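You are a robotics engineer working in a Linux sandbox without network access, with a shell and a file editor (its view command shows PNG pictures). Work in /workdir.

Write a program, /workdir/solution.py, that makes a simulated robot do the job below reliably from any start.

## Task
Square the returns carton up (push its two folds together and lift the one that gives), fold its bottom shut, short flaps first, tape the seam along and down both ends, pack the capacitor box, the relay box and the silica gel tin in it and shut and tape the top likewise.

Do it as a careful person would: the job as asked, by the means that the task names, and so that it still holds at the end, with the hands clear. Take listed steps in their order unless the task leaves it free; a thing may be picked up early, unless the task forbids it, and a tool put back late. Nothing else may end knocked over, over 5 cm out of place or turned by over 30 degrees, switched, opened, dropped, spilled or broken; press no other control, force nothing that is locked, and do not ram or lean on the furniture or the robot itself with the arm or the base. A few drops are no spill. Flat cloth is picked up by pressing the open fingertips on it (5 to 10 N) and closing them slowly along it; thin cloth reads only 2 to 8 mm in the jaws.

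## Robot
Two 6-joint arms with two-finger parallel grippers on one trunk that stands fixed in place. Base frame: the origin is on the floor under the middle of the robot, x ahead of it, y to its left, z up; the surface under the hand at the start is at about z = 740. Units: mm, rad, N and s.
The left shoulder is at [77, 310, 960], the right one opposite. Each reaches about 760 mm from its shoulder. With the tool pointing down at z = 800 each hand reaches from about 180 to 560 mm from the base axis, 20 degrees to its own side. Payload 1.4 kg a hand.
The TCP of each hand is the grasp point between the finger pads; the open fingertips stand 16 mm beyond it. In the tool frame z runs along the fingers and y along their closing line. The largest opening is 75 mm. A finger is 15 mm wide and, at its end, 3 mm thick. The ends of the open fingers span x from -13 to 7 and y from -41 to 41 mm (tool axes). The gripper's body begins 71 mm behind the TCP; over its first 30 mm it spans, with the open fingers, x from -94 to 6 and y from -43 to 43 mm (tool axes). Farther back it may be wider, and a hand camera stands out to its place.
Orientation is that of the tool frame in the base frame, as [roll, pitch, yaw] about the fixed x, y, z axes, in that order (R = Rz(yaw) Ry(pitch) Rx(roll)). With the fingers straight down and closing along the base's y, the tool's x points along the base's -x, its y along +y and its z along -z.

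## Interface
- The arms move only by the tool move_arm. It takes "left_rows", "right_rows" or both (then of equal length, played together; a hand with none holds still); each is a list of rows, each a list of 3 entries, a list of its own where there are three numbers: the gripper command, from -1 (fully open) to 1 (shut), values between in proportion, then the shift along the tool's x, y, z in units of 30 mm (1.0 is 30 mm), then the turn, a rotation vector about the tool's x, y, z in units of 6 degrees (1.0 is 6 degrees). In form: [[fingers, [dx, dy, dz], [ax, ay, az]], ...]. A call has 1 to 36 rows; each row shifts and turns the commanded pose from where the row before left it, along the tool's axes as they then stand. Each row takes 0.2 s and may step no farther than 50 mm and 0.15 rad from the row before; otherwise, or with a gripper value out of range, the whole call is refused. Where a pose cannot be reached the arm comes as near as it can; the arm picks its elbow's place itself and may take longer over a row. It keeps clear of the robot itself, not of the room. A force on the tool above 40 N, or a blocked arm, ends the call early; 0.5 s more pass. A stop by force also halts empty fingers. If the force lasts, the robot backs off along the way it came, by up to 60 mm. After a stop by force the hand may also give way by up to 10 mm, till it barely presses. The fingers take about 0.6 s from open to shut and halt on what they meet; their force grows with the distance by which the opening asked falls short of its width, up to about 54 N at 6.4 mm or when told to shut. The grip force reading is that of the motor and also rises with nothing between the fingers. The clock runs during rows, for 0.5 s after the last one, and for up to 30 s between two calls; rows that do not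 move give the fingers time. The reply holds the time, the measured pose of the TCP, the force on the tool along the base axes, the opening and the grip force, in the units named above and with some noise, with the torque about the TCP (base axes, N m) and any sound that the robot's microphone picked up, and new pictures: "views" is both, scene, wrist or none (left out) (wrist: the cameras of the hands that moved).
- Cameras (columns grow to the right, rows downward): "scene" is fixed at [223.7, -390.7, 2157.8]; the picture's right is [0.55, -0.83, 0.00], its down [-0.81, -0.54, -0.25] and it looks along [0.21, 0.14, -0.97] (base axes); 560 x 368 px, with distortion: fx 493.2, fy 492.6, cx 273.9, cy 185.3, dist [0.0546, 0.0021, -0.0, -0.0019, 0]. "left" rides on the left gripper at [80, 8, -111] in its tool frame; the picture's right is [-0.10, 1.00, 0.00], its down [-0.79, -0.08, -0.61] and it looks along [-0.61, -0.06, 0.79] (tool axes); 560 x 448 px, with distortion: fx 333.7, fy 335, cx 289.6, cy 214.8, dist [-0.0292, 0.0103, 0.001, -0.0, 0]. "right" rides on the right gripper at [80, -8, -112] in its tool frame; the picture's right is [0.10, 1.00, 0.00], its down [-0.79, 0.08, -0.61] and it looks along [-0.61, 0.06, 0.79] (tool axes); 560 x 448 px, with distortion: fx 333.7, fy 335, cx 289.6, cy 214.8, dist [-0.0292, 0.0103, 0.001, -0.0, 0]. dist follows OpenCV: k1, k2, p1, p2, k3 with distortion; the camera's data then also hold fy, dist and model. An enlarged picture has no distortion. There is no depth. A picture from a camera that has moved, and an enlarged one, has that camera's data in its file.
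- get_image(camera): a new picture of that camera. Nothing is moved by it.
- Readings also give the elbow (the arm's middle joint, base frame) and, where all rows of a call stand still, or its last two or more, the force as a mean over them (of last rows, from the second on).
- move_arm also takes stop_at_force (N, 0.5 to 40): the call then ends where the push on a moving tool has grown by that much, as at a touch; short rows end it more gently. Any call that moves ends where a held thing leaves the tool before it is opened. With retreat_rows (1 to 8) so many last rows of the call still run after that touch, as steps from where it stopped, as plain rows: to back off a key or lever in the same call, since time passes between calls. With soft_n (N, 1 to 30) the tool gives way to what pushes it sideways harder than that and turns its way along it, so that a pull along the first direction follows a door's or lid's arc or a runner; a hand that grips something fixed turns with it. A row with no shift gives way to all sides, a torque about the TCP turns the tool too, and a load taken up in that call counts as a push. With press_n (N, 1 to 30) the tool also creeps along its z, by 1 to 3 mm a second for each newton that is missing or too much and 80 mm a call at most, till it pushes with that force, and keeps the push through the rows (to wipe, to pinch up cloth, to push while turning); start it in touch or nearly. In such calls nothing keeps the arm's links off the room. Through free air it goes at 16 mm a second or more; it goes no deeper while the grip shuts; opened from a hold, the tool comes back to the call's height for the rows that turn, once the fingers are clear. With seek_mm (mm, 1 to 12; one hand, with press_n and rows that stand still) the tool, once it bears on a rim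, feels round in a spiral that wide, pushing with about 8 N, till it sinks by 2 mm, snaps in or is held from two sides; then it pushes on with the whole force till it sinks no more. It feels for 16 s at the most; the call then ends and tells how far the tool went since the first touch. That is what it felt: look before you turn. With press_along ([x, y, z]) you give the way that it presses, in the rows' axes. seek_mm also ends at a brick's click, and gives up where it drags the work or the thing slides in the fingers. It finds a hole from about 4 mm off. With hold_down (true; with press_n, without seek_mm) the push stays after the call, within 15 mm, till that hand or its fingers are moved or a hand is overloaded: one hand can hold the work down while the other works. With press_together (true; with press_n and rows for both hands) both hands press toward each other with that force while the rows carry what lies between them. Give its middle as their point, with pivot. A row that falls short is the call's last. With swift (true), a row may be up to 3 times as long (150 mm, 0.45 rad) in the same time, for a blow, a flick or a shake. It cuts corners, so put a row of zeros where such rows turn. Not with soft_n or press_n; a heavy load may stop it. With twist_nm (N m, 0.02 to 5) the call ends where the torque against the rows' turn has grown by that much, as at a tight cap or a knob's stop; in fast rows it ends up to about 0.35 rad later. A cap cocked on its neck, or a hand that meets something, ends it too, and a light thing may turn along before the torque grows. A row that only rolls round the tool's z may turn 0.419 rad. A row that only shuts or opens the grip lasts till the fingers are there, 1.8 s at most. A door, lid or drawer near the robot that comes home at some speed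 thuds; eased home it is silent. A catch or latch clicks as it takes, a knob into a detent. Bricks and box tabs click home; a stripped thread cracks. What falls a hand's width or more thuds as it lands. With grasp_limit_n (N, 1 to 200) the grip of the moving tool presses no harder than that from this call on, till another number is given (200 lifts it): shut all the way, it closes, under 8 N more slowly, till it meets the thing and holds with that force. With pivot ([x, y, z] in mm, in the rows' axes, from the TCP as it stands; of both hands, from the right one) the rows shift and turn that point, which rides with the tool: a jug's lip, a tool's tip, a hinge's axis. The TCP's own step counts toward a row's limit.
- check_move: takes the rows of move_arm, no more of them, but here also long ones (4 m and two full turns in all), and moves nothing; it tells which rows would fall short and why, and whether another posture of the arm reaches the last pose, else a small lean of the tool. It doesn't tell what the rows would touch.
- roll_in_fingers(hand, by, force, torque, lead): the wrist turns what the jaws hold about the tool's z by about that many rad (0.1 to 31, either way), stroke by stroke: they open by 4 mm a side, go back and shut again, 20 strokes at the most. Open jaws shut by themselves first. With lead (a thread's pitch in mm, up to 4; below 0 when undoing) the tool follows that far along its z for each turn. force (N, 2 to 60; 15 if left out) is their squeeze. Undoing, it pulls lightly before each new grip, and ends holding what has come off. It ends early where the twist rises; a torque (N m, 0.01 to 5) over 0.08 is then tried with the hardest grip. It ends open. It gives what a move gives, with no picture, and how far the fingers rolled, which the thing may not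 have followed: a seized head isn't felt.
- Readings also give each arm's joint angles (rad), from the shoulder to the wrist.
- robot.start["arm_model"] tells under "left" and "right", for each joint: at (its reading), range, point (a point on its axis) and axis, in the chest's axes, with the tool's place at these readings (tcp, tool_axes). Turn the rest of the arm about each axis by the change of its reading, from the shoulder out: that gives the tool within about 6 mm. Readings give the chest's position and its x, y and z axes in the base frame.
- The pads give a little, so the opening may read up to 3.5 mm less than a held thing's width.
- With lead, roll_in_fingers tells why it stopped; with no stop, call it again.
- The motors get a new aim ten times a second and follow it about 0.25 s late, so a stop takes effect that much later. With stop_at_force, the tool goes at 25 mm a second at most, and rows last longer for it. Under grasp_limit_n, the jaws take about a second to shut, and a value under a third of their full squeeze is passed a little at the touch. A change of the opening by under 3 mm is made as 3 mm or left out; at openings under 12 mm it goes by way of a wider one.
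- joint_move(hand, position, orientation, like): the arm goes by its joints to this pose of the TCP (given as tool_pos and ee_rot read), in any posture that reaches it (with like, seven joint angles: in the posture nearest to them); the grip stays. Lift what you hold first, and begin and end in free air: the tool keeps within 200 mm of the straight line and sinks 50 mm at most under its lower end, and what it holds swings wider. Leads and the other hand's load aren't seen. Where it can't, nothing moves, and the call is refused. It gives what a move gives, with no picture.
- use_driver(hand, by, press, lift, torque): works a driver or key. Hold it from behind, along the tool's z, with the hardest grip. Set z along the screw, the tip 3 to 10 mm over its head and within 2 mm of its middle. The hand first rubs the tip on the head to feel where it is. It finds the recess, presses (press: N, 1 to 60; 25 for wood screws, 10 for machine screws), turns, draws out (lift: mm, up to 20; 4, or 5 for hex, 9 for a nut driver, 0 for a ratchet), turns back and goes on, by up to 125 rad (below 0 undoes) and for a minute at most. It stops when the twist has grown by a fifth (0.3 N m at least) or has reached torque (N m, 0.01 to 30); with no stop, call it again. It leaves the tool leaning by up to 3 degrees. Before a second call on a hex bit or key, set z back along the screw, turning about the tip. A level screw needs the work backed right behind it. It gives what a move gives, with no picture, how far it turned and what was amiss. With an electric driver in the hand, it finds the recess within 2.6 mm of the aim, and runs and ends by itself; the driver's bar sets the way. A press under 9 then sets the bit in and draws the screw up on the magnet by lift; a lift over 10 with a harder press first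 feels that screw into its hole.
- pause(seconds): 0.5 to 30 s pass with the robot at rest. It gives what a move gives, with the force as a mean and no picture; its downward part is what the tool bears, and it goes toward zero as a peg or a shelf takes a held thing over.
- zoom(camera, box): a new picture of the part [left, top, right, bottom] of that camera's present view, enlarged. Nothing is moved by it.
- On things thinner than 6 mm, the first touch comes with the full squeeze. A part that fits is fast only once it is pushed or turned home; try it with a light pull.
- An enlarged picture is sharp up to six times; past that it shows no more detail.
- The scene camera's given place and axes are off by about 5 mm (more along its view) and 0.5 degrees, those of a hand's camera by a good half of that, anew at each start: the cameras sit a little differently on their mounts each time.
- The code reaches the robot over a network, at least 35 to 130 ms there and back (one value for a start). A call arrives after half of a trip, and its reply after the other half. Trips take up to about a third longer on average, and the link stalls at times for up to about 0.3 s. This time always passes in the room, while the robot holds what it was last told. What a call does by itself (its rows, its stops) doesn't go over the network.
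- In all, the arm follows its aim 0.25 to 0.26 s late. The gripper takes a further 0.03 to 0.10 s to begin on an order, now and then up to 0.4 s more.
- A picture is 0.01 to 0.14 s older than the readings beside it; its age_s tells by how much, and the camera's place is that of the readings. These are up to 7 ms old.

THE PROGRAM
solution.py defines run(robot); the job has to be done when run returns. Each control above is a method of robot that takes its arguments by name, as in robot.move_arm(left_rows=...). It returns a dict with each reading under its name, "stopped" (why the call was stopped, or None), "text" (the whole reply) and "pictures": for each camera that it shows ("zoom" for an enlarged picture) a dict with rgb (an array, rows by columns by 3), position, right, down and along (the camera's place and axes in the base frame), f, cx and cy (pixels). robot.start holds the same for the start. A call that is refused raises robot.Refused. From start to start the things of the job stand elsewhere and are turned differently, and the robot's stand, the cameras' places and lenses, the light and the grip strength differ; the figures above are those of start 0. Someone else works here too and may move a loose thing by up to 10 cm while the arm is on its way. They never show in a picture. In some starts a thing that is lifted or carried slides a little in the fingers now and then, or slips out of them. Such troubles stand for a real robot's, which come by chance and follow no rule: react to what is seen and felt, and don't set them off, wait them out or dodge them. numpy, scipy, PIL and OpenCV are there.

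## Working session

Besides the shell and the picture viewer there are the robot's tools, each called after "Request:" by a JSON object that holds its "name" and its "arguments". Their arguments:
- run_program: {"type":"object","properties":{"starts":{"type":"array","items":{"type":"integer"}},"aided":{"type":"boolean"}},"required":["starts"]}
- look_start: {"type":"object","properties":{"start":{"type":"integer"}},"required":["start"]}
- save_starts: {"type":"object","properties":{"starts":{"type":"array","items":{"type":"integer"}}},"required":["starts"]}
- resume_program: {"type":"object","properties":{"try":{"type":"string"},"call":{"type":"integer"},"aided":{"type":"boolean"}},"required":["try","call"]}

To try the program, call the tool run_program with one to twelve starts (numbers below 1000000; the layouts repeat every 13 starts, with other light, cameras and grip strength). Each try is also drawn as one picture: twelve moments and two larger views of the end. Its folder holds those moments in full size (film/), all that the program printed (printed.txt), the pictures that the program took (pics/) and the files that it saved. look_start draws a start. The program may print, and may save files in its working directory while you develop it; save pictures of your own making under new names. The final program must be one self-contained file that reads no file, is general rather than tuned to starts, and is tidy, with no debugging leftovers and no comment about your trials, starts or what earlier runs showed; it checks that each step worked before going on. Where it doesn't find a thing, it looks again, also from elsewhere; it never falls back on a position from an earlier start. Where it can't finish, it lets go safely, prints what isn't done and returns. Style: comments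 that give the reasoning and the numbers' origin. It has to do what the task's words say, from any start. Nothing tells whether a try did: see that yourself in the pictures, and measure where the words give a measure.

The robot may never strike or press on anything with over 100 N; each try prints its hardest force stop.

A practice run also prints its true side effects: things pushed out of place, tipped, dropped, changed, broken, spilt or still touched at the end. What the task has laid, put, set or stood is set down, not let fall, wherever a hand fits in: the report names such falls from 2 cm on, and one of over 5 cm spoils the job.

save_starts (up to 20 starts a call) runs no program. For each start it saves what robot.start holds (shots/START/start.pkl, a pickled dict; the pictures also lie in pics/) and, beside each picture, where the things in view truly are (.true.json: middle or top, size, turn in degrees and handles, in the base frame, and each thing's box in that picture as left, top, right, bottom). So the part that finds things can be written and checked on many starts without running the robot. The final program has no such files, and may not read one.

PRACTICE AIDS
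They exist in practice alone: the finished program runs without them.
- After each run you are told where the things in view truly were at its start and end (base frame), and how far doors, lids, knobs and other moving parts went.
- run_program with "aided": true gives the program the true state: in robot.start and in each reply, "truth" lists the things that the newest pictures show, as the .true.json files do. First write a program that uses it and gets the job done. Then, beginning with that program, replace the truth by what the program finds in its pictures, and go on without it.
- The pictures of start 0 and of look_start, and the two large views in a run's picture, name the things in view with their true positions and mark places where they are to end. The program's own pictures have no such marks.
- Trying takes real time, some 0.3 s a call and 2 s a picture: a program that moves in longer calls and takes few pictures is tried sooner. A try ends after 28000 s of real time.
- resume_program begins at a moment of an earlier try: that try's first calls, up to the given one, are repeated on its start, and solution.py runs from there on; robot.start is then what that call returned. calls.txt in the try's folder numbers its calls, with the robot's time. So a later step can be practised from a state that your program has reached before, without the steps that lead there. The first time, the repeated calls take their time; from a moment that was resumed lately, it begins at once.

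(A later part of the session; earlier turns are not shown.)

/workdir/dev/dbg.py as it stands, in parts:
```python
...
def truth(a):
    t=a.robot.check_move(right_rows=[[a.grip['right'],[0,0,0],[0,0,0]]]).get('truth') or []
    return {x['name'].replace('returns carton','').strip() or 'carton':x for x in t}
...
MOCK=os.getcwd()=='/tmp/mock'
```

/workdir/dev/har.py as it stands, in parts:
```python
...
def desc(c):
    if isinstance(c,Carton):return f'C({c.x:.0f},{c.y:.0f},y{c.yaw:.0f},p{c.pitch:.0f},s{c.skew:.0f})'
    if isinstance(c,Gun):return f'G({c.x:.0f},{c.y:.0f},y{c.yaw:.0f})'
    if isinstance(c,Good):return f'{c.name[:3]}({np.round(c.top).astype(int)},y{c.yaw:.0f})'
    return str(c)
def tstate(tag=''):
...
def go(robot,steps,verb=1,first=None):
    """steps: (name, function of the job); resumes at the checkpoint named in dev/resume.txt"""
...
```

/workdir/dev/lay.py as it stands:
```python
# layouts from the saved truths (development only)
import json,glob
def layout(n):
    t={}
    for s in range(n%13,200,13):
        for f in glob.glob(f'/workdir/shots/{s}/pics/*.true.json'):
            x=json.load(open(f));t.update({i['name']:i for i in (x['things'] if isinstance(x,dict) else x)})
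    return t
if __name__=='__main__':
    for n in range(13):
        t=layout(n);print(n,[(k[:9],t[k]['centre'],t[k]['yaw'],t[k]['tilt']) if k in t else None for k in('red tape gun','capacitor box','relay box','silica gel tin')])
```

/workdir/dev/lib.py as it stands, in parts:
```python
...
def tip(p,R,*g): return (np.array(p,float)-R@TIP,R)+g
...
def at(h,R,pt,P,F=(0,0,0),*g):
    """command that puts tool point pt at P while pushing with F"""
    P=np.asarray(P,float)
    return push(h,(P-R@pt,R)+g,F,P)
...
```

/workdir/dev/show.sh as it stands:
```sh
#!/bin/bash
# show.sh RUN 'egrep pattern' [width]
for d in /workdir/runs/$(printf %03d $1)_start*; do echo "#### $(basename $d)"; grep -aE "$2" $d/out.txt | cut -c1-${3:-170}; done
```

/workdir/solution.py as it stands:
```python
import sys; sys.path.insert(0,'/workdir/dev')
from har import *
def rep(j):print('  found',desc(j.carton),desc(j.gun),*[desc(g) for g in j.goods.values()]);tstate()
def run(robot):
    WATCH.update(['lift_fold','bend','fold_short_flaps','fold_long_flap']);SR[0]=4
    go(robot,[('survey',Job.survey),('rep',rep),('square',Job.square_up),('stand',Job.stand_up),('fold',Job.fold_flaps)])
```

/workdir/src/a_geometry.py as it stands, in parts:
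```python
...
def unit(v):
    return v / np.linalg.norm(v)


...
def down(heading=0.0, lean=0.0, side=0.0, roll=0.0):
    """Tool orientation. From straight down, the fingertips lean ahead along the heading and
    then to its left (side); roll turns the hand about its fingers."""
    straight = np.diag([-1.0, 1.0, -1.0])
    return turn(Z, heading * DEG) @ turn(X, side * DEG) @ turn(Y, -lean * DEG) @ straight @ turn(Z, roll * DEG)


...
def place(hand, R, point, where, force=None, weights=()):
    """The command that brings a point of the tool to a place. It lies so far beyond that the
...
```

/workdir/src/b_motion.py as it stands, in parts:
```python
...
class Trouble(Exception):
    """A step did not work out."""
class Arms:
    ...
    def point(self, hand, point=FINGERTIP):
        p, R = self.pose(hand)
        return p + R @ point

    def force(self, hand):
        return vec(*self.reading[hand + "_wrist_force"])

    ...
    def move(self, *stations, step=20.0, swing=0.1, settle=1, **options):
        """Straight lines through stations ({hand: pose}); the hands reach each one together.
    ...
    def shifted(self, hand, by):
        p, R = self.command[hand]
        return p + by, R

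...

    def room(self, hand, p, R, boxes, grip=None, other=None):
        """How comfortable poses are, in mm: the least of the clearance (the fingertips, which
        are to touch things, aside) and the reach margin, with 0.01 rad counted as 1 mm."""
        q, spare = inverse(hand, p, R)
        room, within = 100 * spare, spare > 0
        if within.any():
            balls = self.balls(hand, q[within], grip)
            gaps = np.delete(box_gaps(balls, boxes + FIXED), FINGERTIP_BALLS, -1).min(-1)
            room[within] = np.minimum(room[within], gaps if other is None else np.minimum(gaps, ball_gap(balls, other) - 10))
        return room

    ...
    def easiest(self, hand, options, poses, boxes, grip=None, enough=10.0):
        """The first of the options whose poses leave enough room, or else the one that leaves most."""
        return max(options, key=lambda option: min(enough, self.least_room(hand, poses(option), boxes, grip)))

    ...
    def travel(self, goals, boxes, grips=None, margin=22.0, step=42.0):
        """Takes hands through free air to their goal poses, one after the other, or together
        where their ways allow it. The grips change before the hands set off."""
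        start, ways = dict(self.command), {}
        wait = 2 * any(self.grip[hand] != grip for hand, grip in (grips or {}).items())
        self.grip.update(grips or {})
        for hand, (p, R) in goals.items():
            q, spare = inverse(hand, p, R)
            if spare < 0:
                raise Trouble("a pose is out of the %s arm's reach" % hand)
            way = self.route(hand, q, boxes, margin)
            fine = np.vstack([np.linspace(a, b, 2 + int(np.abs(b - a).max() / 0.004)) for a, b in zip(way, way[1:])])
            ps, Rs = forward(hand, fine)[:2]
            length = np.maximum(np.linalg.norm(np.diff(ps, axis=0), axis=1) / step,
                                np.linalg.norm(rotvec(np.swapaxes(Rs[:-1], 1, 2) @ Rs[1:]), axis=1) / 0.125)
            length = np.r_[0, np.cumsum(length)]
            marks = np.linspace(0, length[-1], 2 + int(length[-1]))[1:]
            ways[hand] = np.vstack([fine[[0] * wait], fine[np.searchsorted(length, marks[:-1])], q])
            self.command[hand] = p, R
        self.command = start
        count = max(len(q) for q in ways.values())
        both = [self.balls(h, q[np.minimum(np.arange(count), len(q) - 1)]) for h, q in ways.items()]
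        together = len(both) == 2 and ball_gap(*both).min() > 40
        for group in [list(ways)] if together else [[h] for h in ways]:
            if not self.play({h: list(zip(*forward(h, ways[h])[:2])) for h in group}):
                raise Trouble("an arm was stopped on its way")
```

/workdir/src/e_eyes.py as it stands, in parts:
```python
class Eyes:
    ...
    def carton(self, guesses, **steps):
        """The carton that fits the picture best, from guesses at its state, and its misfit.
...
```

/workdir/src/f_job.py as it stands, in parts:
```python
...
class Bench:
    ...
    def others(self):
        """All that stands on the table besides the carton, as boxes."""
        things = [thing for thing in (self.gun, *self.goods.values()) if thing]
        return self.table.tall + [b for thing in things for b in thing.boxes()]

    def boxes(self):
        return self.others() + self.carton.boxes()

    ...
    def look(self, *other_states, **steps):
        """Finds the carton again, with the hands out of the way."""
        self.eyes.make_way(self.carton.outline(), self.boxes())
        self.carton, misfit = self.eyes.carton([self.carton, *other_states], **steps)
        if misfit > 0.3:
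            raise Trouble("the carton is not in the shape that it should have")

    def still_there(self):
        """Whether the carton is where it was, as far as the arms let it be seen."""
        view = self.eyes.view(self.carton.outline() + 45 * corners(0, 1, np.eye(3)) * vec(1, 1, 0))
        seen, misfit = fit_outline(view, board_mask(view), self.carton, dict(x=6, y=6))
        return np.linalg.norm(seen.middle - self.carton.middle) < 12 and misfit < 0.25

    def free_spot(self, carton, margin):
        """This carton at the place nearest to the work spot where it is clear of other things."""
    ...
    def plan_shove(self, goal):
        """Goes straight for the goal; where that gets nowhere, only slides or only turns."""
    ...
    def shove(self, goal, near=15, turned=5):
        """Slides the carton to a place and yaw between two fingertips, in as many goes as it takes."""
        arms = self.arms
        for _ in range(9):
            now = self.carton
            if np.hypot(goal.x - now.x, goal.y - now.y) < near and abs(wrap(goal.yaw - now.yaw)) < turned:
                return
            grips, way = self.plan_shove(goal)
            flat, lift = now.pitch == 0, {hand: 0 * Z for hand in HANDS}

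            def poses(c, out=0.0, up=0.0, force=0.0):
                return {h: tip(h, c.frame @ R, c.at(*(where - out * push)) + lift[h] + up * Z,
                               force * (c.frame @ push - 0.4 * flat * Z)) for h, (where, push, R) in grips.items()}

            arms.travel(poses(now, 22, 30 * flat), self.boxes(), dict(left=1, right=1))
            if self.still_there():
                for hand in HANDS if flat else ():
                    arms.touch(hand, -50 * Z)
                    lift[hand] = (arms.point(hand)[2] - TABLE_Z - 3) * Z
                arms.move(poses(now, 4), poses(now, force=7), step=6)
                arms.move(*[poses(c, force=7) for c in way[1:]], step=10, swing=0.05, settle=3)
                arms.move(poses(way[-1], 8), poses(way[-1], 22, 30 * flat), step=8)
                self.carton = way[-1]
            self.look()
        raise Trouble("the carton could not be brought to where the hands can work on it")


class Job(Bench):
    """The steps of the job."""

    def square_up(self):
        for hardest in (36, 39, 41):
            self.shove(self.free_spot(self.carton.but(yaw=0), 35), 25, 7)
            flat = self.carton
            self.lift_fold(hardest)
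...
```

```bash
cd /workdir; cat dev/gn.py dev/up.py; for r in 044 047 049; do echo "#### $r"; cat runs/${r}_start6/solution.py; done; python3 dev/lay.py; ls; ls runs | tail -30; nproc
```

```text
from up import *
ROLLER=vec(138,-48,0)
GB=vec([-135,-17,0,22],[-100,-17,0,20],[29,0,0,62],[100,-15,0,30],[138,-44,0,27])
def gunR(t,psi):
    gx=-(np.cos(psi*DEG)*Z+np.sin(psi*DEG)*t);gy=-(np.cos(psi*DEG)*t-np.sin(psi*DEG)*Z);return np.c_[gx,gy,np.cross(gx,gy)]
def grasp(gx,lam,flip):
    z=vec(np.sin(lam*DEG),0,-np.cos(lam*DEG));y=-Y if flip else Y;return vec(gx,-17,0),np.c_[np.cross(y,z),y,z]
def gunbox(G,yaw):
    M=turn(Z,yaw*DEG);return [box(G+M@vec(60,0,0),(190,125,58),M),box(G+M@vec(-90,-17,0),(130,24,40),M)]
def carry(a,g):a.load['right']=np.c_[(GB[:,:3]-g[0])@g[1],GB[:,3]]
def roofpose(U,z,uu=-95,f=0,lean=62):
    return tip('left',down(U.yaw-90,lean),U.P(uu,0,z),-f*Z) if f else tip('left',down(U.yaw-90,lean),U.P(uu,0,z))
def roof(a,U,hz=187):
    a.travel({'left':roofpose(U,hz+85)},U.boxes((47,88,47,88)),{'left':-1})
    a.move({'left':roofpose(U,hz+45)},{'left':roofpose(U,hz+20,f=6)},{'left':roofpose(U,hz+6,f=16)},step=6,settle=2);one(a,'roof',['left']);state(a)
def fetch(a,W,G=vec(496,-468,769),yaw=-12,y2=55):
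    h='right';g=grasp(-55,0,0)
    def at(G,yaw,dz=0):M=turn(Z,yaw*DEG);return G+M@g[0]+dz*Z,M@g[1]
    a.travel({h:at(G,yaw,70)},W+gunbox(G,yaw),{h:-.6})
    a.move({h:at(G,yaw,-2)},step=15);a.fingers({h:1},4,grasp_limit_n=200);one(a,'grip',[h])
    a.move({h:at(G,yaw,20)},*[{h:at(G,y,20)} for y in np.linspace(yaw,y2,6)],{h:at(G,y2,0)},step=10)
    a.fingers({h:-.6});a.move({h:at(G,y2,70)})
    t=truth(a).get('red tape gun');print(t)
    G=vec(*t['centre']) if t and not MOCK else G+vec(1,8,0)
    g=grasp(-60,0,1)
    a.travel({h:at(G,y2,70)},W+gunbox(G,y2))
    a.move({h:at(G,y2,-4)},step=15);a.fingers({h:1},4);one(a,'grip',[h])
    a.move({h:at(G,y2,50)},step=8);carry(a,g);state(a,gun=True)
    return g
def gunpose(g,U,uu,z,psi,F=0*X,vv=0):
    R=gunR(-U.u,psi)@g[1];pt=(ROLLER-g[0])@g[1]
    return place('right',R,pt,U.P(uu,vv,z),F)
def roller(a,g):return a.point('right',(ROLLER-g[0])@g[1])
def trueroller(a,U):
    t=truth(a).get('red tape gun');return t and {k:t[k] for k in t if k not in('name','size','box')}
class Roll:
    def __init__(s,a,U,g):s.a,s.U,s.g=a,U,g;s.off=np.zeros(3)
    def loc(s):d=roller(s.a,s.g)-s.U.O;return np.array([d@s.U.u,d@s.U.v,d[2]])
    def go(s,pts,tag,step=6,**k):
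        a,U=s.a,s.U
        ok=a.move(*[{'right':gunpose(s.g,U,uu+s.off[0],z+s.off[2],psi,-fu*U.u-fz*Z,s.off[1])} for uu,z,psi,fu,fz in pts],step=step,settle=2,**k)
        one(a,tag);print('    roller',s.loc());return state(a)
    def fix(s,uu,z,psi):
        s.go([(uu,z,psi,0,0)],'free');s.off+=vec(uu,0,z)-s.loc();s.go([(uu,z,psi,0,0)],'fixed')
def gunpose(g,U,uu,z,psi,F=0*X,vv=0):
    R=gunR(-U.u,psi)@g[1];pt=(ROLLER-g[0])@g[1];w=U.P(uu,vv,z);p=w-R@pt
    q=inverse('right',p,R)[0];pts,ax=forward('right',q)[2:]
    L=[(w,F),(p+R@((vec(15,-8,0)-g[0])@g[1]),4*Z),(p+R@vec(-44,0,-70),4*Z)]
    tq=sum(np.array([np.cross(a,(x-o)/1000)@f for a,o in zip(ax,pts)]) for x,f in L)
    return forward('right',q+tq/STIFFNESS)[:2]
from dbg import *
from st import tip
class Up:
    """upright carton from the truth; end = which end is up"""
    def __init__(s,a,end='bottom',mock=(464,-45,-84)):
        t=truth(a);s.t=t
        if MOCK:s.O=vec(*mock[:2],740);s.yaw=mock[2]+90;s.th=90
        else:
            c=t['carton'];s.yaw=c['yaw']+90
            s.th=t['left wall']['now'] if 'left wall' in t else t['right wall']['now'] if 'right wall' in t else 180-t['back wall']['now']
        s.u=turn(Z,s.yaw*DEG)@-Y;s.v=np.cross(Z,s.u)
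        if not MOCK:s.O=vec(*c["centre"][:2],740)+87*(np.cos(s.th*DEG)*s.u+np.sin(s.th*DEG)*s.v)
    def P(s,a,b,c):return s.O+a*s.u+b*s.v+c*Z
    def boxes(s,flaps=(0,0,0,0),th=90):
        e=np.cos(th*DEG)*s.u+np.sin(th*DEG)*s.v
        return sleeve(s.O-83*e-2*s.v+136*Z,np.c_[s.u,-Z,s.v],th,flaps)
def cands(yaw,hds,leans=(10,20,30,40,50),sides=(0,),rolls=(0,)):
    return [down(yaw+hd,ln,sd,ro) for ro in rolls for ln in leans for sd in sides for hd in hds]
def nice(R,yaw=0):
    z=R[:,2];return f'z={np.round(z,2)} x={np.round(R[:,0],2)}'
def short(U,h,al,r=62,off=4):
    s=-SIDE[h];return U.P(s*(118-r*np.sin(al*DEG)+off*np.cos(al*DEG)),0,183+r*np.cos(al*DEG)+off*np.sin(al*DEG))
class Abort(SystemExit):pass
def shorts(a,U,d=17,hold=0,top=125,lean=28):
    W=U.boxes((0,0,0,0),U.th);R={h:down(U.yaw-90*SIDE[h],lean) for h in HANDS};T=vec(-10,0,14)
    def at(h,al,off=3):
        n=-SIDE[h]*U.u*np.cos(al*DEG)+Z*np.sin(al*DEG)
        return place(h,turn(n,-SIDE[h]*8*np.clip(1-al/90,0,1)*DEG)@R[h],T,short(U,h,al,66,off)-SIDE[h]*d*U.v)
    a.travel({h:at(h,0,40) for h in HANDS},W,{h:-1 for h in HANDS})
    def go(als,step=6):
        ok=a.move(*[{h:at(h,al) for h in HANDS} for al in als],step=step);one(a,als[-1]);t=state(a)
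        f=[t[n]['now'] for n in('left bottom flap','right bottom flap') if n in t]
        if not MOCK and(not ok or f and min(f)<als[-1]-35):look(a,U.P(0,0,180),400);raise Abort
    go([0]);go([8,15]);go([22,30]);go([40,50,60]);go([70,80,90]);look(a,U.P(0,0,180),400)
    go(range(95,top+1,10))
    return go
class At(Up):
    def __init__(s,x,y,yaw):s.O=vec(x,y,740);s.yaw=yaw;s.u=turn(Z,s.yaw*DEG)@-Y;s.v=np.cross(Z,s.u)
def longp(U,s,al,uu=0,r=64,off=3):
    """s=-1 near flap, +1 far flap"""
    return U.P(uu,s*(85-r*np.sin(al*DEG)+off*np.cos(al*DEG)),187+r*np.cos(al*DEG)+off*np.sin(al*DEG))
def longs(a,U,end='bottom'):
    G=-.5;half=18.75*(1-G)
    R={'right':down(U.yaw+80,52),'left':down(U.yaw-62,50)};S={'right':1,'left':-1};uu={'right':12,'left':-20}
    T={'right':FINGERTIP+vec(0,-half,0),'left':FINGERTIP}
    def at(h,al,off=2,f=0):
        n=S[h]*U.v*np.cos(al*DEG)+Z*np.sin(al*DEG)
        return place(h,R[h],T[h],longp(U,S[h],al,uu[h],64,off),-f*n)
    a.travel({h:at(h,0,22) for h in HANDS},U.boxes((0,70,0,70)),{'left':1,'right':G})
    for l,r,f in((0,0,0),(8,8,3),(16,16,5),(28,28,6),(45,40,6),(70,45,6),(90,50,7),(90,70,7),(90,90,8)):
        ok=a.move({'left':at('left',l,2,f),'right':at('right',r,2,f)},step=6);one(a,(l,r));t=state(a)
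        if not MOCK and(not ok or t[f'front {end} flap']['now']<l-30):look(a,U.P(0,0,180),400);raise Abort
    look(a,U.P(0,0,180),400)
    a.move({'left':a.shifted('left',30*Z-30*U.u)});one(a,'left off');state(a)
def pinchpose(U,s,al,lam=74,uu=103,r=64,back=0,dz=0,h='left',hz=187):
    f=-s*U.v*np.sin(al*DEG)+Z*np.cos(al*DEG);inb=SIDE[h]*U.u
    z=-f*np.cos(lam*DEG)+inb*np.sin(lam*DEG);x=-f*np.sin(lam*DEG)-inb*np.cos(lam*DEG)
    return U.P(0,s*87,hz+dz)-inb*uu+f*r-back*z,np.c_[x,np.cross(z,x),z]
def takeflap(a,U,s,flaps):
    a.travel({'left':pinchpose(U,s,0,back=60)},U.boxes(flaps),{'left':-.3})
    a.move({'left':pinchpose(U,s,0)},step=12);a.fingers({'left':1},4,grasp_limit_n=30);one(a,'pinched',['left']);state(a)
    if not MOCK and not 1<a.width('left')<8:look(a,U.P(0,0,180),400);raise Abort
def bend(a,U,s,als,dz=-4):
    a.move(*[{'left':pinchpose(U,s,al,dz=dz)} for al in als],step=12);one(a,f'bend{als[-1]}');return state(a)
def letgo(a,U,s,al):
    a.fingers({'left':.45},3);a.move({'left':pinchpose(U,s,al,back=60)},step=15);state(a,'let go')
def ski(U,dz,vv=-38,out=0,hz=183):
    R=down(U.yaw+92,39,0,180);return U.P(out,vv,hz+dz)-R@vec(-53,0,-25),R
#### 044
import sys; sys.path.insert(0,'/workdir/dev')
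from gn import *
def run(robot):
    quiet()
    a=resumed(robot,'042_start6');U=Up(a,mock=(451,-148,-85))
    g=grasp(-60,0,1);carry(a,g);r=Roll(a,U,g);r.off[1]=6;go=r.go
    go([(160,135,10,0,0)],'free')
    go([(132,135,10,0,0)],'near')
    go([(132,135,10,4,0)],'4')
    go([(132,160,10,3,0)],'up')
    go([(132,190,10,3,0)],'up2')
    go([(132,205,10,2,0),(124,222,10,0,0)],'up3');look(a,U.P(100,0,180),250)
    go([(105,222,10,0,0),(105,203,10,0,0)],'down')
    go([(105,203,10,0,8)],'press')
    go([(60,203,10,0,10)],'top');look(a,U.P(100,0,180),250)
    go([(10,203,10,0,10)],'top');look(a,U.P(80,0,180),300);wrist(a,'left')
#### 047
import sys; sys.path.insert(0,'/workdir/dev')
from gn import *
def run(robot):
    quiet()
    a=resumed(robot,'044_start6');U=Up(a,mock=(451,-148,-85))
    g=grasp(-60,0,1);carry(a,g);r=Roll(a,U,g);r.off[1]=4;go=r.go
    a.move({'left':roofpose(U,250,-160)},step=10);state(a,'left off')
    a.travel({'left':(vec(470,330,850),down(-90,45))},U.boxes((90,90,90,90))+[box((550,260,765),(250,250,60))])
    go([(-40,201,25,0,6),(-80,201,45,0,6),(-110,201,55,0,6)],'top');look(a,U.P(-80,0,180),250)
    go([(-130,201,60,0,3),(-155,201,60,0,0)],'edge');look(a,U.P(-100,0,180),250)
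    go([(-165,175,62,0,0)],'out');wrist(a,'left')
    for uu,z in((-150,172),(-140,172),(-135,160),(-130,145),(-125,130)):
        go([(uu,z,62,0,0)],f'wall{z}')
    wrist(a,'left');look(a,U.P(-80,0,180),300)
    for p in(50,40,30):
        go([(-125,130,p,0,0)],f'cut{p}')
    wrist(a,'left')
    go([(-190,150,30,0,0)],'away');wrist(a,'left')
    go([(-220,280,20,0,0)],'away');wrist(a,'left')
#### 049
import sys; sys.path.insert(0,'/workdir/dev')
from gn import *
def run(robot):
    quiet()
    a=resumed(robot,'044_start6');U=Up(a,mock=(451,-148,-85))
    g=grasp(-60,0,1);carry(a,g);r=Roll(a,U,g);r.off[1]=-2;go=r.go
    a.move({'left':roofpose(U,250,-160)},step=10);state(a,'left off')
    a.travel({'left':(vec(470,330,850),down(-90,45))},U.boxes((90,90,90,90))+[box((550,260,765),(250,250,60))])
    go([(-40,201,25,0,6)],'top');r.off[1]=-8;go([(-80,201,45,0,6),(-110,201,55,0,6)],'top')
    go([(-130,201,60,0,3),(-155,201,60,0,0)],'edge');look(a,U.P(-100,0,180),250)
    go([(-160,172,70,0,0)],'out')
    go([(-135,172,70,0,0)],'wall');go([(-120,155,70,0,0)],'wall');wrist(a,'left')
    go([(-95,140,70,0,0)],'fast',step=25);go([(-70,125,70,0,0)],'fast',step=25)
    wrist(a,'left');look(a,U.P(-80,0,180),300)
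    go([(-190,150,40,0,0)],'away');wrist(a,'left')
    go([(-220,280,20,0,0)],'away');wrist(a,'left')
0 [None, ('capacitor', [608.0, 157.0, 769.0], 88.0, 0), ('relay box', [476.0, 171.0, 766.0], -70.0, 0), ('silica ge', [333.0, 102.0, 767.0], -41.0, 10)]
1 [None, ('capacitor', [470.0, 149.0, 769.0], 34.0, 0), ('relay box', [350.0, 190.0, 766.0], -103.0, 0), ('silica ge', [309.0, 97.0, 768.0], 163.0, 11)]
2 [None, ('capacitor', [422.0, 82.0, 767.0], -87.0, 8), ('relay box', [549.0, 168.0, 766.0], -68.0, 0), ('silica ge', [411.0, 208.0, 770.0], -26.0, 18)]
3 [None, ('capacitor', [585.0, 170.0, 769.0], 16.0, 0), ('relay box', [505.0, 101.0, 766.0], -76.0, 0), ('silica ge', [374.0, 95.0, 771.0], 38.0, 0)]
4 [None, ('capacitor', [499.0, -38.0, 769.0], -115.0, 0), ('relay box', [448.0, 64.0, 766.0], -110.0, 0), ('silica ge', [293.0, 137.0, 763.0], 147.0, 0)]
5 [None, ('capacitor', [630.0, 83.0, 769.0], -83.0, 0), ('relay box', [538.0, 147.0, 766.0], -92.0, 0), ('silica ge', [425.0, 216.0, 771.0], 142.0, 0)]
6 [None, ('capacitor', [599.0, 328.0, 769.0], -21.0, 0), ('relay box', [494.0, 263.0, 766.0], -79.0, 0), ('silica ge', [611.0, 190.0, 769.0], -178.0, 14)]
7 [None, ('capacitor', [507.0, 168.0, 769.0], -67.0, 0), ('relay box', [387.0, 141.0, 766.0], -81.0, 0), ('silica ge', [274.0, 119.0, 771.0], 143.0, 0)]
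8 [None, ('capacitor', [573.0, 7.0, 769.0], 3.0, 0), ('relay box', [480.0, 104.0, 766.0], -108.0, 0), ('silica ge', [401.0, 76.0, 771.0], 65.0, 0)]
9 [('red tape ', [504.0, -667.0, 769.0], 16.0, 0), ('capacitor', [602.0, 11.0, 768.0], -33.0, 6), ('relay box', [466.0, 74.0, 766.0], -95.0, 0), ('silica ge', [348.0, 63.0, 771.0], 110.0, 0)]
10 [None, ('capacitor', [579.0, 131.0, 769.0], 138.0, 7), ('relay box', [448.0, 200.0, 766.0], -92.0, 0), ('silica ge', [369.0, 128.0, 771.0], -112.0, 0)]
11 [None, ('capacitor', [646.0, 77.0, 769.0], -45.0, 0), ('relay box', [532.0, 140.0, 766.0], -90.0, 0), ('silica ge', [417.0, 123.0, 771.0], 75.0, 0)]
12 [None, ('capacitor', [714.0, 235.0, 765.0], -141.0, 4), ('relay box', [562.0, 145.0, 766.0], -66.0, 0), ('silica ge', [528.0, 26.0, 768.0], 131.0, 13)]
dev
pics
runs
shots
solution.py
src
start0
038_start6
039_start6
040_start6
041_start6
042_start6
043_start6
044_start6
045_start6
046_start6
047_start6
048_start6
049_start6
051_start14
051_start15
051_start17
051_start20
051_start22
051_start23
051_start25
051_start26
051_start29
051_start6
052_start17
052_start20
052_start22
052_start6
053_start16
053_start17
053_start25
053_start6
2
```

View /workdir/start0/pics/000_scene.png

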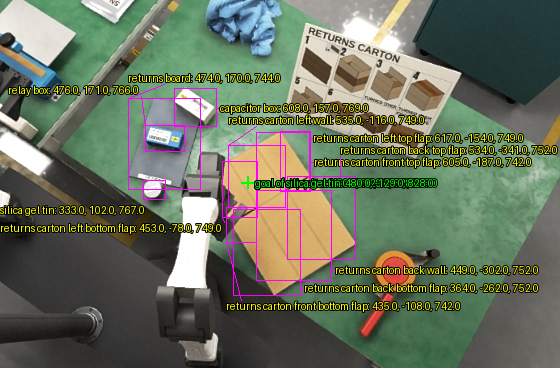

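```bash
cd /workdir; dev/show.sh 52 'lift_fold|   T' 175 | awk '/####/{n=0} {n++; if(n<26)print}' | head -110
```

```text
#### 052_start17
    self.lift_fold(hardest)
  File "/workdir/src/f_job.py", line 171, in lift_fold
#### 052_start20
  lift_fold:178 t=67 | l [418  13 747] e=[ 2  9 -5] F=[-2  6  3] | r [ 440 -390  740] e=[  1 -27   4] F=[ -1 -10   3]
  lift_fold:182 t=74 | l [408  17 746] e=[  0  38 -20] F=[ 1 25 13] | r [ 453 -370  764] e=[ 19 -78   0] F=[  4 -27   2]
  lift_fold:183 t=78 | l [410  22 745] e=[-9 11 -1] F=[-3 10 10] | r [ 439 -343  843] e=[  1 -13   3] F=[ 0 -5  1]
  lift_fold:190 t=84 | l [409  22 745] e=[-9  7  1] F=[-2  7  8] | r [ 424 -176  895] e=[ -6 -25   5] F=[-2 -8  3]
  lift_fold:192 t=99 | l [410  22 745] e=[-9  7  1] F=[-2  9 11] | r [ 436 -260  897] e=[ 1 -1  2] F=[-1  0  1]
  lift_fold:195 t=101 | l [419  49 767] e=[ 1  0 -2] F=[ 1 -1 -1] | r [ 437 -330  904] e=[-1  0  0] F=[0 0 0]
#### 052_start22
  lift_fold:178 t=101 | l [422 -51 744] e=[-3 12 -6] F=[1 6 4] | r [ 448 -455  737] e=[  6 -25   5] F=[ 0 -8  6]
  lift_fold:182 t=108 | l [415 -46 744] e=[ -1  38 -20] F=[ 3 22 11] | r [ 464 -436  761] e=[ 24 -79   2] F=[  2 -25   2]
  lift_fold:183 t=112 | l [419 -41 742] e=[-9 12 -3] F=[1 5 6] | r [ 444 -409  840] e=[  3 -13   3] F=[ 3 -5  1]
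  lift_fold:190 t=118 | l [427 -40 742] e=[-3  9 -1] F=[-2  7  5] | r [ 436 -244  896] e=[ -1 -27   8] F=[-3 -8  5]
  lift_fold:192 t=133 | l [429 -47 743] e=[-1  2  0] F=[-2  1  1] | r [ 442 -328  895] e=[ 3 -3  3] F=[ 1 -1  1]
  lift_fold:195 t=135 | l [429 -14 766] e=[ 0  0 -2] F=[ 2 -1 -1] | r [ 441 -396  902] e=[ 0 -1  1] F=[-1  1 -1]
#### 052_start6
  lift_fold:178 t=135 | l [438  76 742] e=[ 1 16 -4] F=[ 0 13  7] | r [ 458 -331  743] e=[  3 -26   2] F=[ 1 -9  1]
  lift_fold:182 STOP t=142 | l [437  81 742] e=[0 0 0] F=[0 5 4] | r [ 460 -325  769] e=[0 0 0] F=[ 0 -1 -1]
  lift_fold:183 t=148 | l [437  68 743] e=[-2 -5  1] F=[-1  0  0] | r [ 453 -266  844] e=[-1  5  1] F=[ 2  1 -1]
  lift_fold:190 t=154 | l [437  69 742] e=[-3 -8  3] F=[ 0 -1  0] | r [451 -88 901] e=[2 3 8] F=[-1 -2  0]
  lift_fold:192 t=169 | l [438  70 742] e=[-2 -7  3] F=[2 0 2] | r [ 454 -199  902] e=[1 2 4] F=[ 0 -1  0]
  lift_fold:195 t=171 | l [438 108 763] e=[-1 -4 -1] F=[ 2  0 -1] | r [ 454 -269  908] e=[0 2 1] F=[1 0 0]
  lift_fold:178 t=218 | l [428  78 742] e=[ 0 19 -5] F=[-2 14 11] | r [ 462 -326  743] e=[  1 -21   3] F=[ 1 -7  4]
  lift_fold:182 STOP t=225 | l [429  81 742] e=[0 0 0] F=[0 4 4] | r [ 470 -326  765] e=[0 0 0] F=[1 0 1]
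  lift_fold:183 t=231 | l [428  69 742] e=[-2 -6  1] F=[0 0 0] | r [ 456 -261  842] e=[-2  4 -1] F=[ 1 -1  0]
  lift_fold:190 t=236 | l [428  72 742] e=[-3 -8  3] F=[0 0 1] | r [448 -84 905] e=[ 1  2 12] F=[-3 -3 -1]
  lift_fold:192 t=252 | l [428  72 742] e=[-3 -7  3] F=[ 1 -1  0] | r [ 454 -193  903] e=[0 2 6] F=[-1  0  0]
  lift_fold:195 t=254 | l [426 109 764] e=[-2 -5 -1] F=[ 2  0 -1] | r [ 456 -264  908] e=[-3  2  1] F=[2 1 0]
  lift_fold:178 t=320 | l [437  58 742] e=[ 1 19 -5] F=[-1 14 12] | r [ 456 -350  742] e=[  2 -24   2] F=[ 0 -8  3]
  lift_fold:182 STOP t=328 | l [431  66 742] e=[0 0 0] F=[1 5 4] | r [ 467 -342  765] e=[0 0 0] F=[-2  0  1]
  lift_fold:183 t=334 | l [436  42 749] e=[ -3 -13   7] F=[-1 -2  3] | r [ 451 -283  842] e=[-2  6  0] F=[ 1  0 -1]
  lift_fold:190 t=340 | l [437  44 749] e=[ -2 -14   9] F=[-2 -2  4] | r [ 448 -108  904] e=[ 0  2 11] F=[-3 -3 -2]
  lift_fold:192 t=355 | l [437  44 749] e=[ -2 -14   9] F=[ 0 -1  3] | r [ 450 -218  902] e=[-2  2  4] F=[4 1 1]
  lift_fold:195 t=357 | l [438  87 765] e=[-1 -6  0] F=[ 1 -1  0] | r [ 452 -288  907] e=[-2  1  0] F=[0 0 0]
```

```bash
cd /workdir; grep -aE '^   \|' runs/052_start6/out.txt runs/053_start6/out.txt | cut -c1-260 | sort | uniq -c | sort -rn | head; grep -aE 'lift_fold|   T' runs/053_start6/out.txt | head -32 | cut -c1-170; cat runs/053_start6/calls.txt | head -60 | tail -35 | cut -c1-100
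```

```text
     16 runs/052_start6/out.txt:   | stops so far: 2
      9 runs/052_start6/out.txt:   | stops so far: 1
      5 runs/052_start6/out.txt:   | stops so far: 3
      2 runs/053_start6/out.txt:   | stopped in row 8 (right hand): the arm was blocked; the commanded pose is now the measured one
      1 runs/053_start6/out.txt:   | stopped in row 6 (right hand): the arm was blocked; the commanded pose is now the measured one
      1 runs/052_start6/out.txt:   | stops so far: 3 stopped in row 34 (right hand): the arm was blocked; the commanded pose is now the measured one
      1 runs/052_start6/out.txt:   | stops so far: 2 stopped in row 32 (right hand): the arm was blocked (hand on something outside); the commanded pose is now the measured one
      1 runs/052_start6/out.txt:   | stops so far: 1 stopped in row 32 (right hand): the arm was blocked; the commanded pose is now the measured one
  lift_fold:181 t=65 | l [448  83 741] e=[ 1 28 -5] F=[ 1 22 20] | r [ 466 -322  744] e=[  1 -16  -3] F=[ 1 -5  1]
  lift_fold:185 t=67 | l [449  85 742] e=[ 2 15 -5] F=[ 1 11  8] | r [ 470 -319  748] e=[  6 -38  -5] F=[  0 -14   0]
  lift_fold:185 t=70 | l [448  84 742] e=[ 3 23 -9] F=[ 1 15 11] | r [ 473 -316  754] e=[ 10 -53  -9] F=[  3 -17  -1]
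  lift_fold:185 t=72 | l [446  83 742] e=[  4  30 -14] F=[ 3 20 10] | r [ 475 -312  758] e=[ 14 -67 -14] F=[  2 -23   1]
  lift_fold:185 t=74 | l [443  84 742] e=[  4  38 -19] F=[ 3 24 12] | r [ 478 -308  763] e=[ 20 -79 -21] F=[  3 -26   2]
  lift_fold:185 STOP t=75 | l [442  90 742] e=[0 0 0] F=[0 4 5] | r [ 485 -317  767] e=[0 0 0] F=[1 1 1]
  lift_fold:186 t=81 | l [447  72 743] e=[-2 -8  1] F=[ 1  0 -1] | r [ 462 -256  846] e=[-3  7  3] F=[ 0 -2  0]
  lift_fold:190 t=84 | l [449  77 742] e=[ -2 -11   4] F=[ 0 -1  2] | r [ 462 -311  762] e=[-4 12  0] F=[-3  0  2]
  lift_fold:199 t=86 | l [450 117 762] e=[-1 -6 -1] F=[ 1 -1 -2] | r [ 463 -338  800] e=[-4 10 -2] F=[ 0  1 -2]
  lift_fold:181 t=128 | l [437  84 740] e=[-1 32 -6] F=[-3 24 24] | r [ 480 -319  743] e=[  4 -11  -3] F=[ 1 -4 -1]
  lift_fold:185 t=130 | l [438  87 742] e=[ 2 15 -5] F=[ 1 10  9] | r [ 483 -315  747] e=[ 10 -36  -6] F=[  3 -13  -2]
  lift_fold:185 t=132 | l [438  86 742] e=[  3  23 -10] F=[-2 16  8] | r [ 486 -312  753] e=[ 16 -53 -10] F=[  4 -18   0]
  lift_fold:185 t=135 | l [437  85 742] e=[  5  31 -15] F=[ 0 20  8] | r [ 489 -308  759] e=[ 22 -69 -14] F=[  4 -23   1]
  lift_fold:185 STOP t=137 | l [437  90 742] e=[0 0 0] F=[0 5 3] | r [ 497 -317  763] e=[0 0 0] F=[1 0 1]
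  lift_fold:185 t=145 | l [424  31 773] e=[-2 -4  2] F=[1 1 0] | r [ 453 -185  811] e=[-4  9 10] F=[-1  0 -1]
  lift_fold:186 t=150 | l [435  69 749] e=[ -3 -12   7] F=[-2  0  2] | r [ 469 -254  845] e=[-3  7  3] F=[0 0 0]
  lift_fold:190 t=153 | l [437  73 748] e=[ -3 -16  10] F=[ 0 -2  4] | r [ 471 -309  764] e=[-6 11  2] F=[-2  1  0]
  lift_fold:199 t=154 | l [435 118 763] e=[-2 -6  0] F=[ 2 -1 -1] | r [ 473 -335  797] e=[-6 10 -5] F=[0 0 0]
  lift_fold:181 t=202 | l [439  89 741] e=[-1 31 -5] F=[-2 26 22] | r [ 475 -315  744] e=[  2 -13  -3] F=[-2 -3  0]
  lift_fold:185 t=205 | l [441  92 742] e=[ 1 16 -5] F=[ 2 10  8] | r [ 477 -310  746] e=[  7 -36  -6] F=[  3 -13  -1]
  lift_fold:185 t=207 | l [440  91 742] e=[  3  24 -10] F=[ 2 16 10] | r [ 481 -306  753] e=[ 13 -54 -11] F=[  0 -18   0]
  lift_fold:185 t=210 | l [437  92 742] e=[  3  34 -16] F=[ 1 21 12] | r [ 484 -301  757] e=[ 19 -70 -18] F=[  4 -24   2]
  lift_fold:185 STOP t=212 | l [436  97 742] e=[0 0 0] F=[1 4 3] | r [ 493 -310  761] e=[0 0 0] F=[1 1 0]
  lift_fold:185 t=220 | l [425  32 775] e=[-3 -5  2] F=[ 1 -1 -1] | r [ 450 -176  816] e=[-4  8 10] F=[0 0 1]
  lift_fold:186 t=224 | l [439  75 749] e=[ -3 -11   7] F=[-1 -1  3] | r [ 467 -249  847] e=[-3  7  4] F=[-1 -1 -1]
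  lift_fold:190 t=228 | l [440  78 748] e=[ -3 -16  10] F=[ 1 -2  5] | r [ 468 -304  763] e=[-6 12  1] F=[-2  0  1]
  lift_fold:199 t=229 | l [438 123 763] e=[-2 -6  0] F=[2 0 0] | r [ 470 -330  800] e=[-6 11 -2] F=[ 0  1 -1]
26 54.4 s move_arm
27 54.5 s zoom
28 58.3 s move_arm
29 60.9 s move_arm
30 64.7 s move_arm
31 64.8 s check_move
32 67.2 s move_arm
33 67.3 s check_move
34 69.5 s move_arm
35 69.6 s check_move
36 71.5 s move_arm
37 71.6 s check_move
38 73.6 s move_arm
39 73.7 s check_move
40 75.3 s move_arm
41 75.4 s check_move
42 81.3 s move_arm
43 81.4 s check_move
44 84.4 s move_arm
45 84.5 s check_move
46 86.3 s move_arm
47 86.3 s check_move
48 86.5 s zoom
49 89.8 s check_move
50 89.9 s get_image
51 90.0 s zoom
52 95.0 s move_arm
53 95.0 s zoom
54 99.8 s move_arm
55 102.5 s move_arm
56 104.9 s move_arm
57 107.3 s move_arm
58 110.1 s move_arm
59 112.5 s move_arm
60 112.6 s zoom
```

```bash
cd /workdir; python3 - <<'E'
import re
p='src/b_motion.py';s=open(p).read()
s=s.replace('''    def room(self, hand''','''    def land(self, hand, drop=55):
        """Lowers the fingertips until they meet something, and gives their height as it is read.
        The joints' friction alone can pass for a push of 5 N, so a touch has to be harder."""
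        self.move({hand: self.shifted(hand, -drop * Z)}, step=3, stop_at_force=11)
        return self.point(hand)[2]

    def room(self, hand''')
s=s.replace('''        start, ways = dict(self.command), {}
        wait''','''        start, ways = dict(self.command), {}
        wait''')
open(p,'w').write(s)
p='src/f_job.py';s=open(p).read()
old=s[s.index("            grips, way = self.plan_shove(goal)"):s.index('        raise Trouble("the carton could not be brought')]
new='''            grips, way = self.plan_shove(goal)
            flat, extra = now.pitch == 0, {hand: 0 * Z for hand in HANDS}

            def poses(c, out=0.0, up=0.0, force=0.0):
                return {h: tip(h, c.frame @ R, c.at(*(where - out * push)) + extra[h] + up * Z, force * c.frame @ push)
                        for h, (where, push, R) in grips.items()}

            arms.travel(poses(now, 22, 25 * flat), self.boxes(), dict(left=1, right=1))
            if self.still_there():
                for hand in HANDS if flat else ():
                    extra[hand] = (arms.land(hand) - TABLE_Z) * Z
                arms.move(poses(now, 20), poses(now, 4), poses(now, force=7), step=6, settle=2)
                ends = {h: arms.point(h) + way[-1].at(*where) - now.at(*where) for h, (where, _, _) in grips.items()}
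                arms.move(*[poses(c, force=7) for c in way[1:]], step=10, swing=0.05, settle=2)
                # The soft arms trail by a centimetre or two under the carton's drag; that is made up for.
                short = {h: (ends[h] - arms.point(h)) * vec(1, 1, 0) for h in HANDS}
                across = way[-1].frame @ grips["left"][1]
                for hand in HANDS:
                    short_of = short[hand] + across * (across @ (short[OTHER[hand]] - short[hand])) / 2
                    extra[hand] = extra[hand] + np.clip(short_of, -25, 25)
                arms.move(poses(way[-1], force=7), step=5, settle=2)
                for hand in HANDS:
                    extra[hand] = extra[hand] * Z
                arms.move(poses(way[-1], 8), poses(way[-1], 22, 30 * flat), step=8)
                self.carton = way[-1]
            self.look()
'''
s=s.replace(old,new)
open(p,'w').write(s)
E
cat > solution.py <<'E'
import sys; sys.path.insert(0,'/workdir/dev')
from har import *
def rep(j):print('  found',desc(j.carton),desc(j.gun),*[desc(g) for g in j.goods.values()]);tstate()
def sh(j):j.shove(j.free_spot(j.carton.but(yaw=0), 35), 25, 7)
def theta(a):
    if MOCK:return 2
    t=truth(a)
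    return t['left wall']['now'] if 'left wall' in t else t['right wall']['now'] if 'right wall' in t else 180-t['back wall']['now'] if 'back wall' in t else -1
def trial(j,rs,rh,up,ls=None,lh=1,pt=vec(-3,5,6),top=30):
    arms,flat,u=j.arms,j.carton,j.carton.u
    folds={"left":flat.at(-208,0,lh),"right":flat.at(205,0,0)}
    lean,side=arms.easiest("left",itertools.product((5,15,25),(-33,-42,-50) if ls is None else (ls,)),lambda o:[tip("left",down(flat.yaw,*o),folds["left"]+10*Z,f*u) for f in(0,28)],j.others(),1,8)
    def poses(force,up):
        push=unit(-410*u-(up-4)*Z)
        return {"left":tip("left",down(flat.yaw,lean,side),folds["left"],.78*force*u-(lh<2)*(4+.24*force)*Z),"right":place("right",down(flat.yaw,10,rs),pt,folds["right"]+up*Z,force*push)}
    arms.travel({h:(p-20*SIDE[h]*u+25*Z,R) for h,(p,R) in poses(0,rh).items()},j.boxes(),dict(left=1,right=1))
    zs=[]
    for h in HANDS:z=arms.land(h);zs.append(z);folds[h]=folds[h]+(z-TABLE_Z)*Z
    arms.move({h:(p-18*SIDE[h]*u,R) for h,(p,R) in poses(0,rh).items()},poses(0,rh),poses(7,rh),poses(11,rh),step=5,settle=2)
    for h,point in(("left",FINGERTIP),("right",pt)):folds[h]=folds[h]+u*((arms.point(h,point)-folds[h])@u)
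    o=f'TRIAL rs={rs} rh={rh} up={up} left={lean},{side},{lh} land={np.round(zs)} th0={theta(arms)}:'
    for f,z in zip(np.linspace(12,top,5),(.5,.8,1,1,1)):
        ok=arms.move(poses(f,rh+(up-rh)*z),step=4,settle=2);th=theta(arms)
        o+=f' [{arms.force("right")@u:.0f}/{-arms.force("left")@u:.0f} z{arms.point("right",pt)[2]-zs[1]:.0f} th{th}]'
        if not ok or th>6:break
    print(o)
    arms.move(poses(8,rh+3),poses(0,rh),step=8)
    arms.move({h:arms.shifted(h,-25*SIDE[h]*u+30*Z) for h in HANDS},step=10);print('TRIAL after',theta(arms))
    j.look()
def pop(j):
    VERB[0]=0
    T=vec(-3,0,16)
    trial(j,4,10,34);trial(j,-12,10,34);trial(j,4,10,60);trial(j,4,10,20);trial(j,4,10,34,lh=4);trial(j,30,10,30,pt=T);trial(j,15,10,34);trial(j,-25,10,34)
def run(robot):
    go(robot,[('survey',Job.survey),('rep',rep),('shove',sh),('pop',pop)])
E
export OMP_NUM_THREADS=1 OPENBLAS_NUM_THREADS=1; python3 dev/mock.py 6 | tail; tail -5 /tmp/mock/out.txt | cut -c1-200
```

```text
WARN hits left -7 ball 15 row 0 of 22   after    rim v009_rim sil(
mock end   look t=276 C(500,-90,y6,p0,s
  look t=244 C(500,-90,y6,p0,s2)
TRIAL rs=-25 rh=10 up=34 left=5,-33,1 land=[731. 739.] th0=2: [1/-0 z13 th2] [1/-0 z18 th2] [1/-0 z21 th2] [1/-0 z20 th2] [1/-0 z20 th2]
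TRIAL after 2
  look t=276 C(500,-90,y6,p0,s2)
DONE t=276
```

Request:
{"name": "run_program", "arguments": {"starts": [6,16], "aided": true}}

```text
start 6: the program ran to its end; ended at 305 s after 190 calls; force stops 2, the hardest at 40 N; side effects: w returns board was pushed out of place; picture: runs/054_start6/film.png
truly, at the start (base frame, mm): returns carton middle [491.0, -7.0, 742.0], turned -85.0 degrees; capacitor box middle [599.0, 328.0, 769.0], turned -21.0 degrees; returns carton inside top [446.0, -11.0, 828.0], turned -85.0 degrees; relay box middle [494.0, 263.0, 766.0], turned -79.0 degrees; silica gel tin middle [611.0, 190.0, 769.0], turned -178.0 degrees; returns carton front bottom flap middle [397.0, -15.0, 742.0], turned to 0.0 degrees (shut 90.0, open 0.0); returns carton left bottom flap middle [398.0, 21.0, 749.0], turned to 0.0 degrees (shut 90.0, open 0.0); returns carton back bottom flap middle [412.0, -184.0, 752.0], turned to 0.0 degrees (shut 90.0, open 0.0); returns carton left wall middle [488.0, 28.0, 749.0], turned to 2.0 degrees (shut 90.0, open 0.0); returns carton back wall middle [505.0, -176.0, 752.0], turned to 178.0 degrees (shut 90.0, open 0.0); returns carton left top flap middle [578.0, 36.0, 749.0], turned to 0.0 degrees (shut 90.0, open 0.0); returns carton front top flap middle [584.0, 1.0, 742.0], turned to 0.0 degrees (shut 90.0, open 0.0); returns board middle [492.0, 263.0, 744.0], turned -79.0 degrees; returns carton back top flap middle [599.0, -168.0, 752.0], turned to 0.0 degrees (shut 90.0, open 0.0)
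truly, at the end (base frame, mm): returns carton middle [449.0, 276.0, 742.0], turned -99.0 degrees; capacitor box middle [657.0, 495.0, 769.0], turned -36.0 degrees; returns carton inside top [405.0, 283.0, 828.0], turned -99.0 degrees; relay box middle [548.0, 481.0, 766.0], turned -100.0 degrees; silica gel tin middle [611.0, 233.0, 763.0], turned 167.0 degrees; returns carton left wall middle [454.0, 311.0, 749.0], turned to 2.0 degrees (shut 90.0, open 0.0); returns carton left bottom flap middle [365.0, 324.0, 748.0], turned to 0.2 degrees (shut 90.0, open 0.0); returns board middle [538.0, 471.0, 744.0], turned -95.0 degrees; returns carton left top flap middle [543.0, 297.0, 749.0], turned to 0.1 degrees (shut 90.0, open 0.0); returns carton front bottom flap middle [356.0, 290.0, 742.0], turned to 0.1 degrees (shut 90.0, open 0.0); returns carton front top flap middle [542.0, 262.0, 742.0], turned to 0.2 degrees (shut 90.0, open 0.0); returns carton back wall middle [423.0, 108.0, 752.0], turned to 178.0 degrees (shut 90.0, open 0.0); returns carton back bottom flap middle [330.0, 122.0, 751.0], turned to 0.4 degrees (shut 90.0, open 0.0); returns carton back top flap middle [516.0, 94.0, 751.0], turned to 0.3 degrees (shut 90.0, open 0.0); returns carton right wall middle [418.0, 73.0, 745.0], turned to 2.0 degrees (shut 90.0, open 0.0); returns carton right bottom flap middle [329.0, 87.0, 745.0], turned to -0.0 degrees (shut 90.0, open 0.0)
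truly, parts that move: returns carton front bottom flap turns from 90 (shut) to 0 (open) degrees: 0 at the start, 0 to 0.5 on the way, 0.1 at the end; returns carton left bottom flap turns from 90 (shut) to 0 (open) degrees: 0 at the start, -0.1 to 0.2 on the way, 0.2 at the end; returns carton back bottom flap turns from 90 (shut) to 0 (open) degrees: 0 at the start, 0 to 0.4 on the way, 0.4 at the end; returns carton left wall turns from 90 (shut) to 0 (open) degrees: 2 at the start, 2 to 9.3 on the way, 2 at the end; returns carton back wall turns from 90 (shut) to 0 (open) degrees: 178 at the start, 170.7 to 178 on the way, 178 at the end; returns carton left top flap turns from 90 (shut) to 0 (open) degrees: 0 at the start, -0.1 to 0.2 on the way, 0.1 at the end; returns carton front top flap turns from 90 (shut) to 0 (open) degrees: 0 at the start, 0 to 0.3 on the way, 0.2 at the end; returns carton back top flap turns from 90 (shut) to 0 (open) degrees: 0 at the start, 0 to 0.3 on the way, 0.3 at the end

start 16: the program ran to its end; ended at 309 s after 192 calls; force stops 0; side effects: w returns board was pushed out of place; picture: runs/054_start16/film.png
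truly, at the start (base frame, mm): returns carton middle [476.0, -154.0, 742.0], turned -54.0 degrees; capacitor box middle [585.0, 170.0, 769.0], turned 16.0 degrees; returns carton inside top [440.0, -180.0, 828.0], turned -54.0 degrees; relay box middle [505.0, 101.0, 766.0], turned -76.0 degrees; silica gel tin middle [374.0, 95.0, 771.0], turned 38.0 degrees; returns carton left bottom flap middle [383.0, -178.0, 749.0], turned to 0.0 degrees (shut 90.0, open 0.0); returns carton front bottom flap middle [400.0, -209.0, 742.0], turned to 0.0 degrees (shut 90.0, open 0.0); returns carton left wall middle [456.0, -126.0, 749.0], turned to 2.0 degrees (shut 90.0, open 0.0); returns carton back bottom flap middle [500.0, -347.0, 752.0], turned to 0.0 degrees (shut 90.0, open 0.0); returns carton left top flap middle [529.0, -73.0, 749.0], turned to 0.0 degrees (shut 90.0, open 0.0); returns carton front top flap middle [552.0, -99.0, 742.0], turned to 0.0 degrees (shut 90.0, open 0.0); returns carton back wall middle [576.0, -292.0, 752.0], turned to 178.0 degrees (shut 90.0, open 0.0)
truly, at the end (base frame, mm): capacitor box middle [657.0, 350.0, 769.0], turned -5.0 degrees; returns carton inside top [398.0, 136.0, 828.0], turned -97.0 degrees; relay box middle [553.0, 211.0, 767.0], turned -81.0 degrees; silica gel tin middle [379.0, 293.0, 763.0], turned 77.0 degrees; returns board middle [558.0, 319.0, 744.0], turned -96.0 degrees; returns carton left wall middle [447.0, 165.0, 749.0], turned to 2.0 degrees (shut 90.0, open 0.0); returns carton left bottom flap middle [357.0, 176.0, 749.0], turned to 0.1 degrees (shut 90.0, open 0.0); returns carton left top flap middle [536.0, 155.0, 748.0], turned to 0.3 degrees (shut 90.0, open 0.0); returns carton front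 bottom flap middle [349.0, 141.0, 742.0], turned to 0.2 degrees (shut 90.0, open 0.0); returns carton front top flap middle [536.0, 120.0, 742.0], turned to 0.0 degrees (shut 90.0, open 0.0); returns carton right bottom flap middle [330.0, -63.0, 745.0], turned to -0.0 degrees (shut 90.0, open 0.0); returns carton right wall middle [419.0, -73.0, 745.0], turned to 2.0 degrees (shut 90.0, open 0.0); returns carton back bottom flap middle [330.0, -27.0, 751.0], turned to 0.4 degrees (shut 90.0, open 0.0); returns carton back wall middle [423.0, -38.0, 752.0], turned to 178.0 degrees (shut 90.0, open 0.0); returns carton back top flap middle [516.0, -49.0, 751.0], turned to 0.2 degrees (shut 90.0, open 0.0); shielding bag middle [760.0, 520.0, 805.0]
truly, parts that move: returns carton left bottom flap turns from 90 (shut) to 0 (open) degrees: 0 at the start, 0 to 0.2 on the way, 0.1 at the end; returns carton front bottom flap turns from 90 (shut) to 0 (open) degrees: 0 at the start, 0 to 0.2 on the way, 0.2 at the end; returns carton left wall turns from 90 (shut) to 0 (open) degrees: 2 at the start, 2 to 10.3 on the way, 2 at the end; returns carton back bottom flap turns from 90 (shut) to 0 (open) degrees: 0 at the start, 0 to 0.4 on the way, 0.4 at the end; returns carton left top flap turns from 90 (shut) to 0 (open) degrees: 0 at the start, -0.1 to 0.6 on the way, 0.3 at the end; returns carton front top flap turns from 90 (shut) to 0 (open) degrees: 0 at the start, -0.2 to 0.4 on the way, 0 at the end; returns carton back wall turns from 90 (shut) to 0 (open) degrees: 178 at the start, 169.7 to 178 on the way, 178 at the end; returns carton back top flap turns from 90 (shut) to 0 (open) degrees: 0 at the start, 0 to 0.2 on the way, 0.2 at the end
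```

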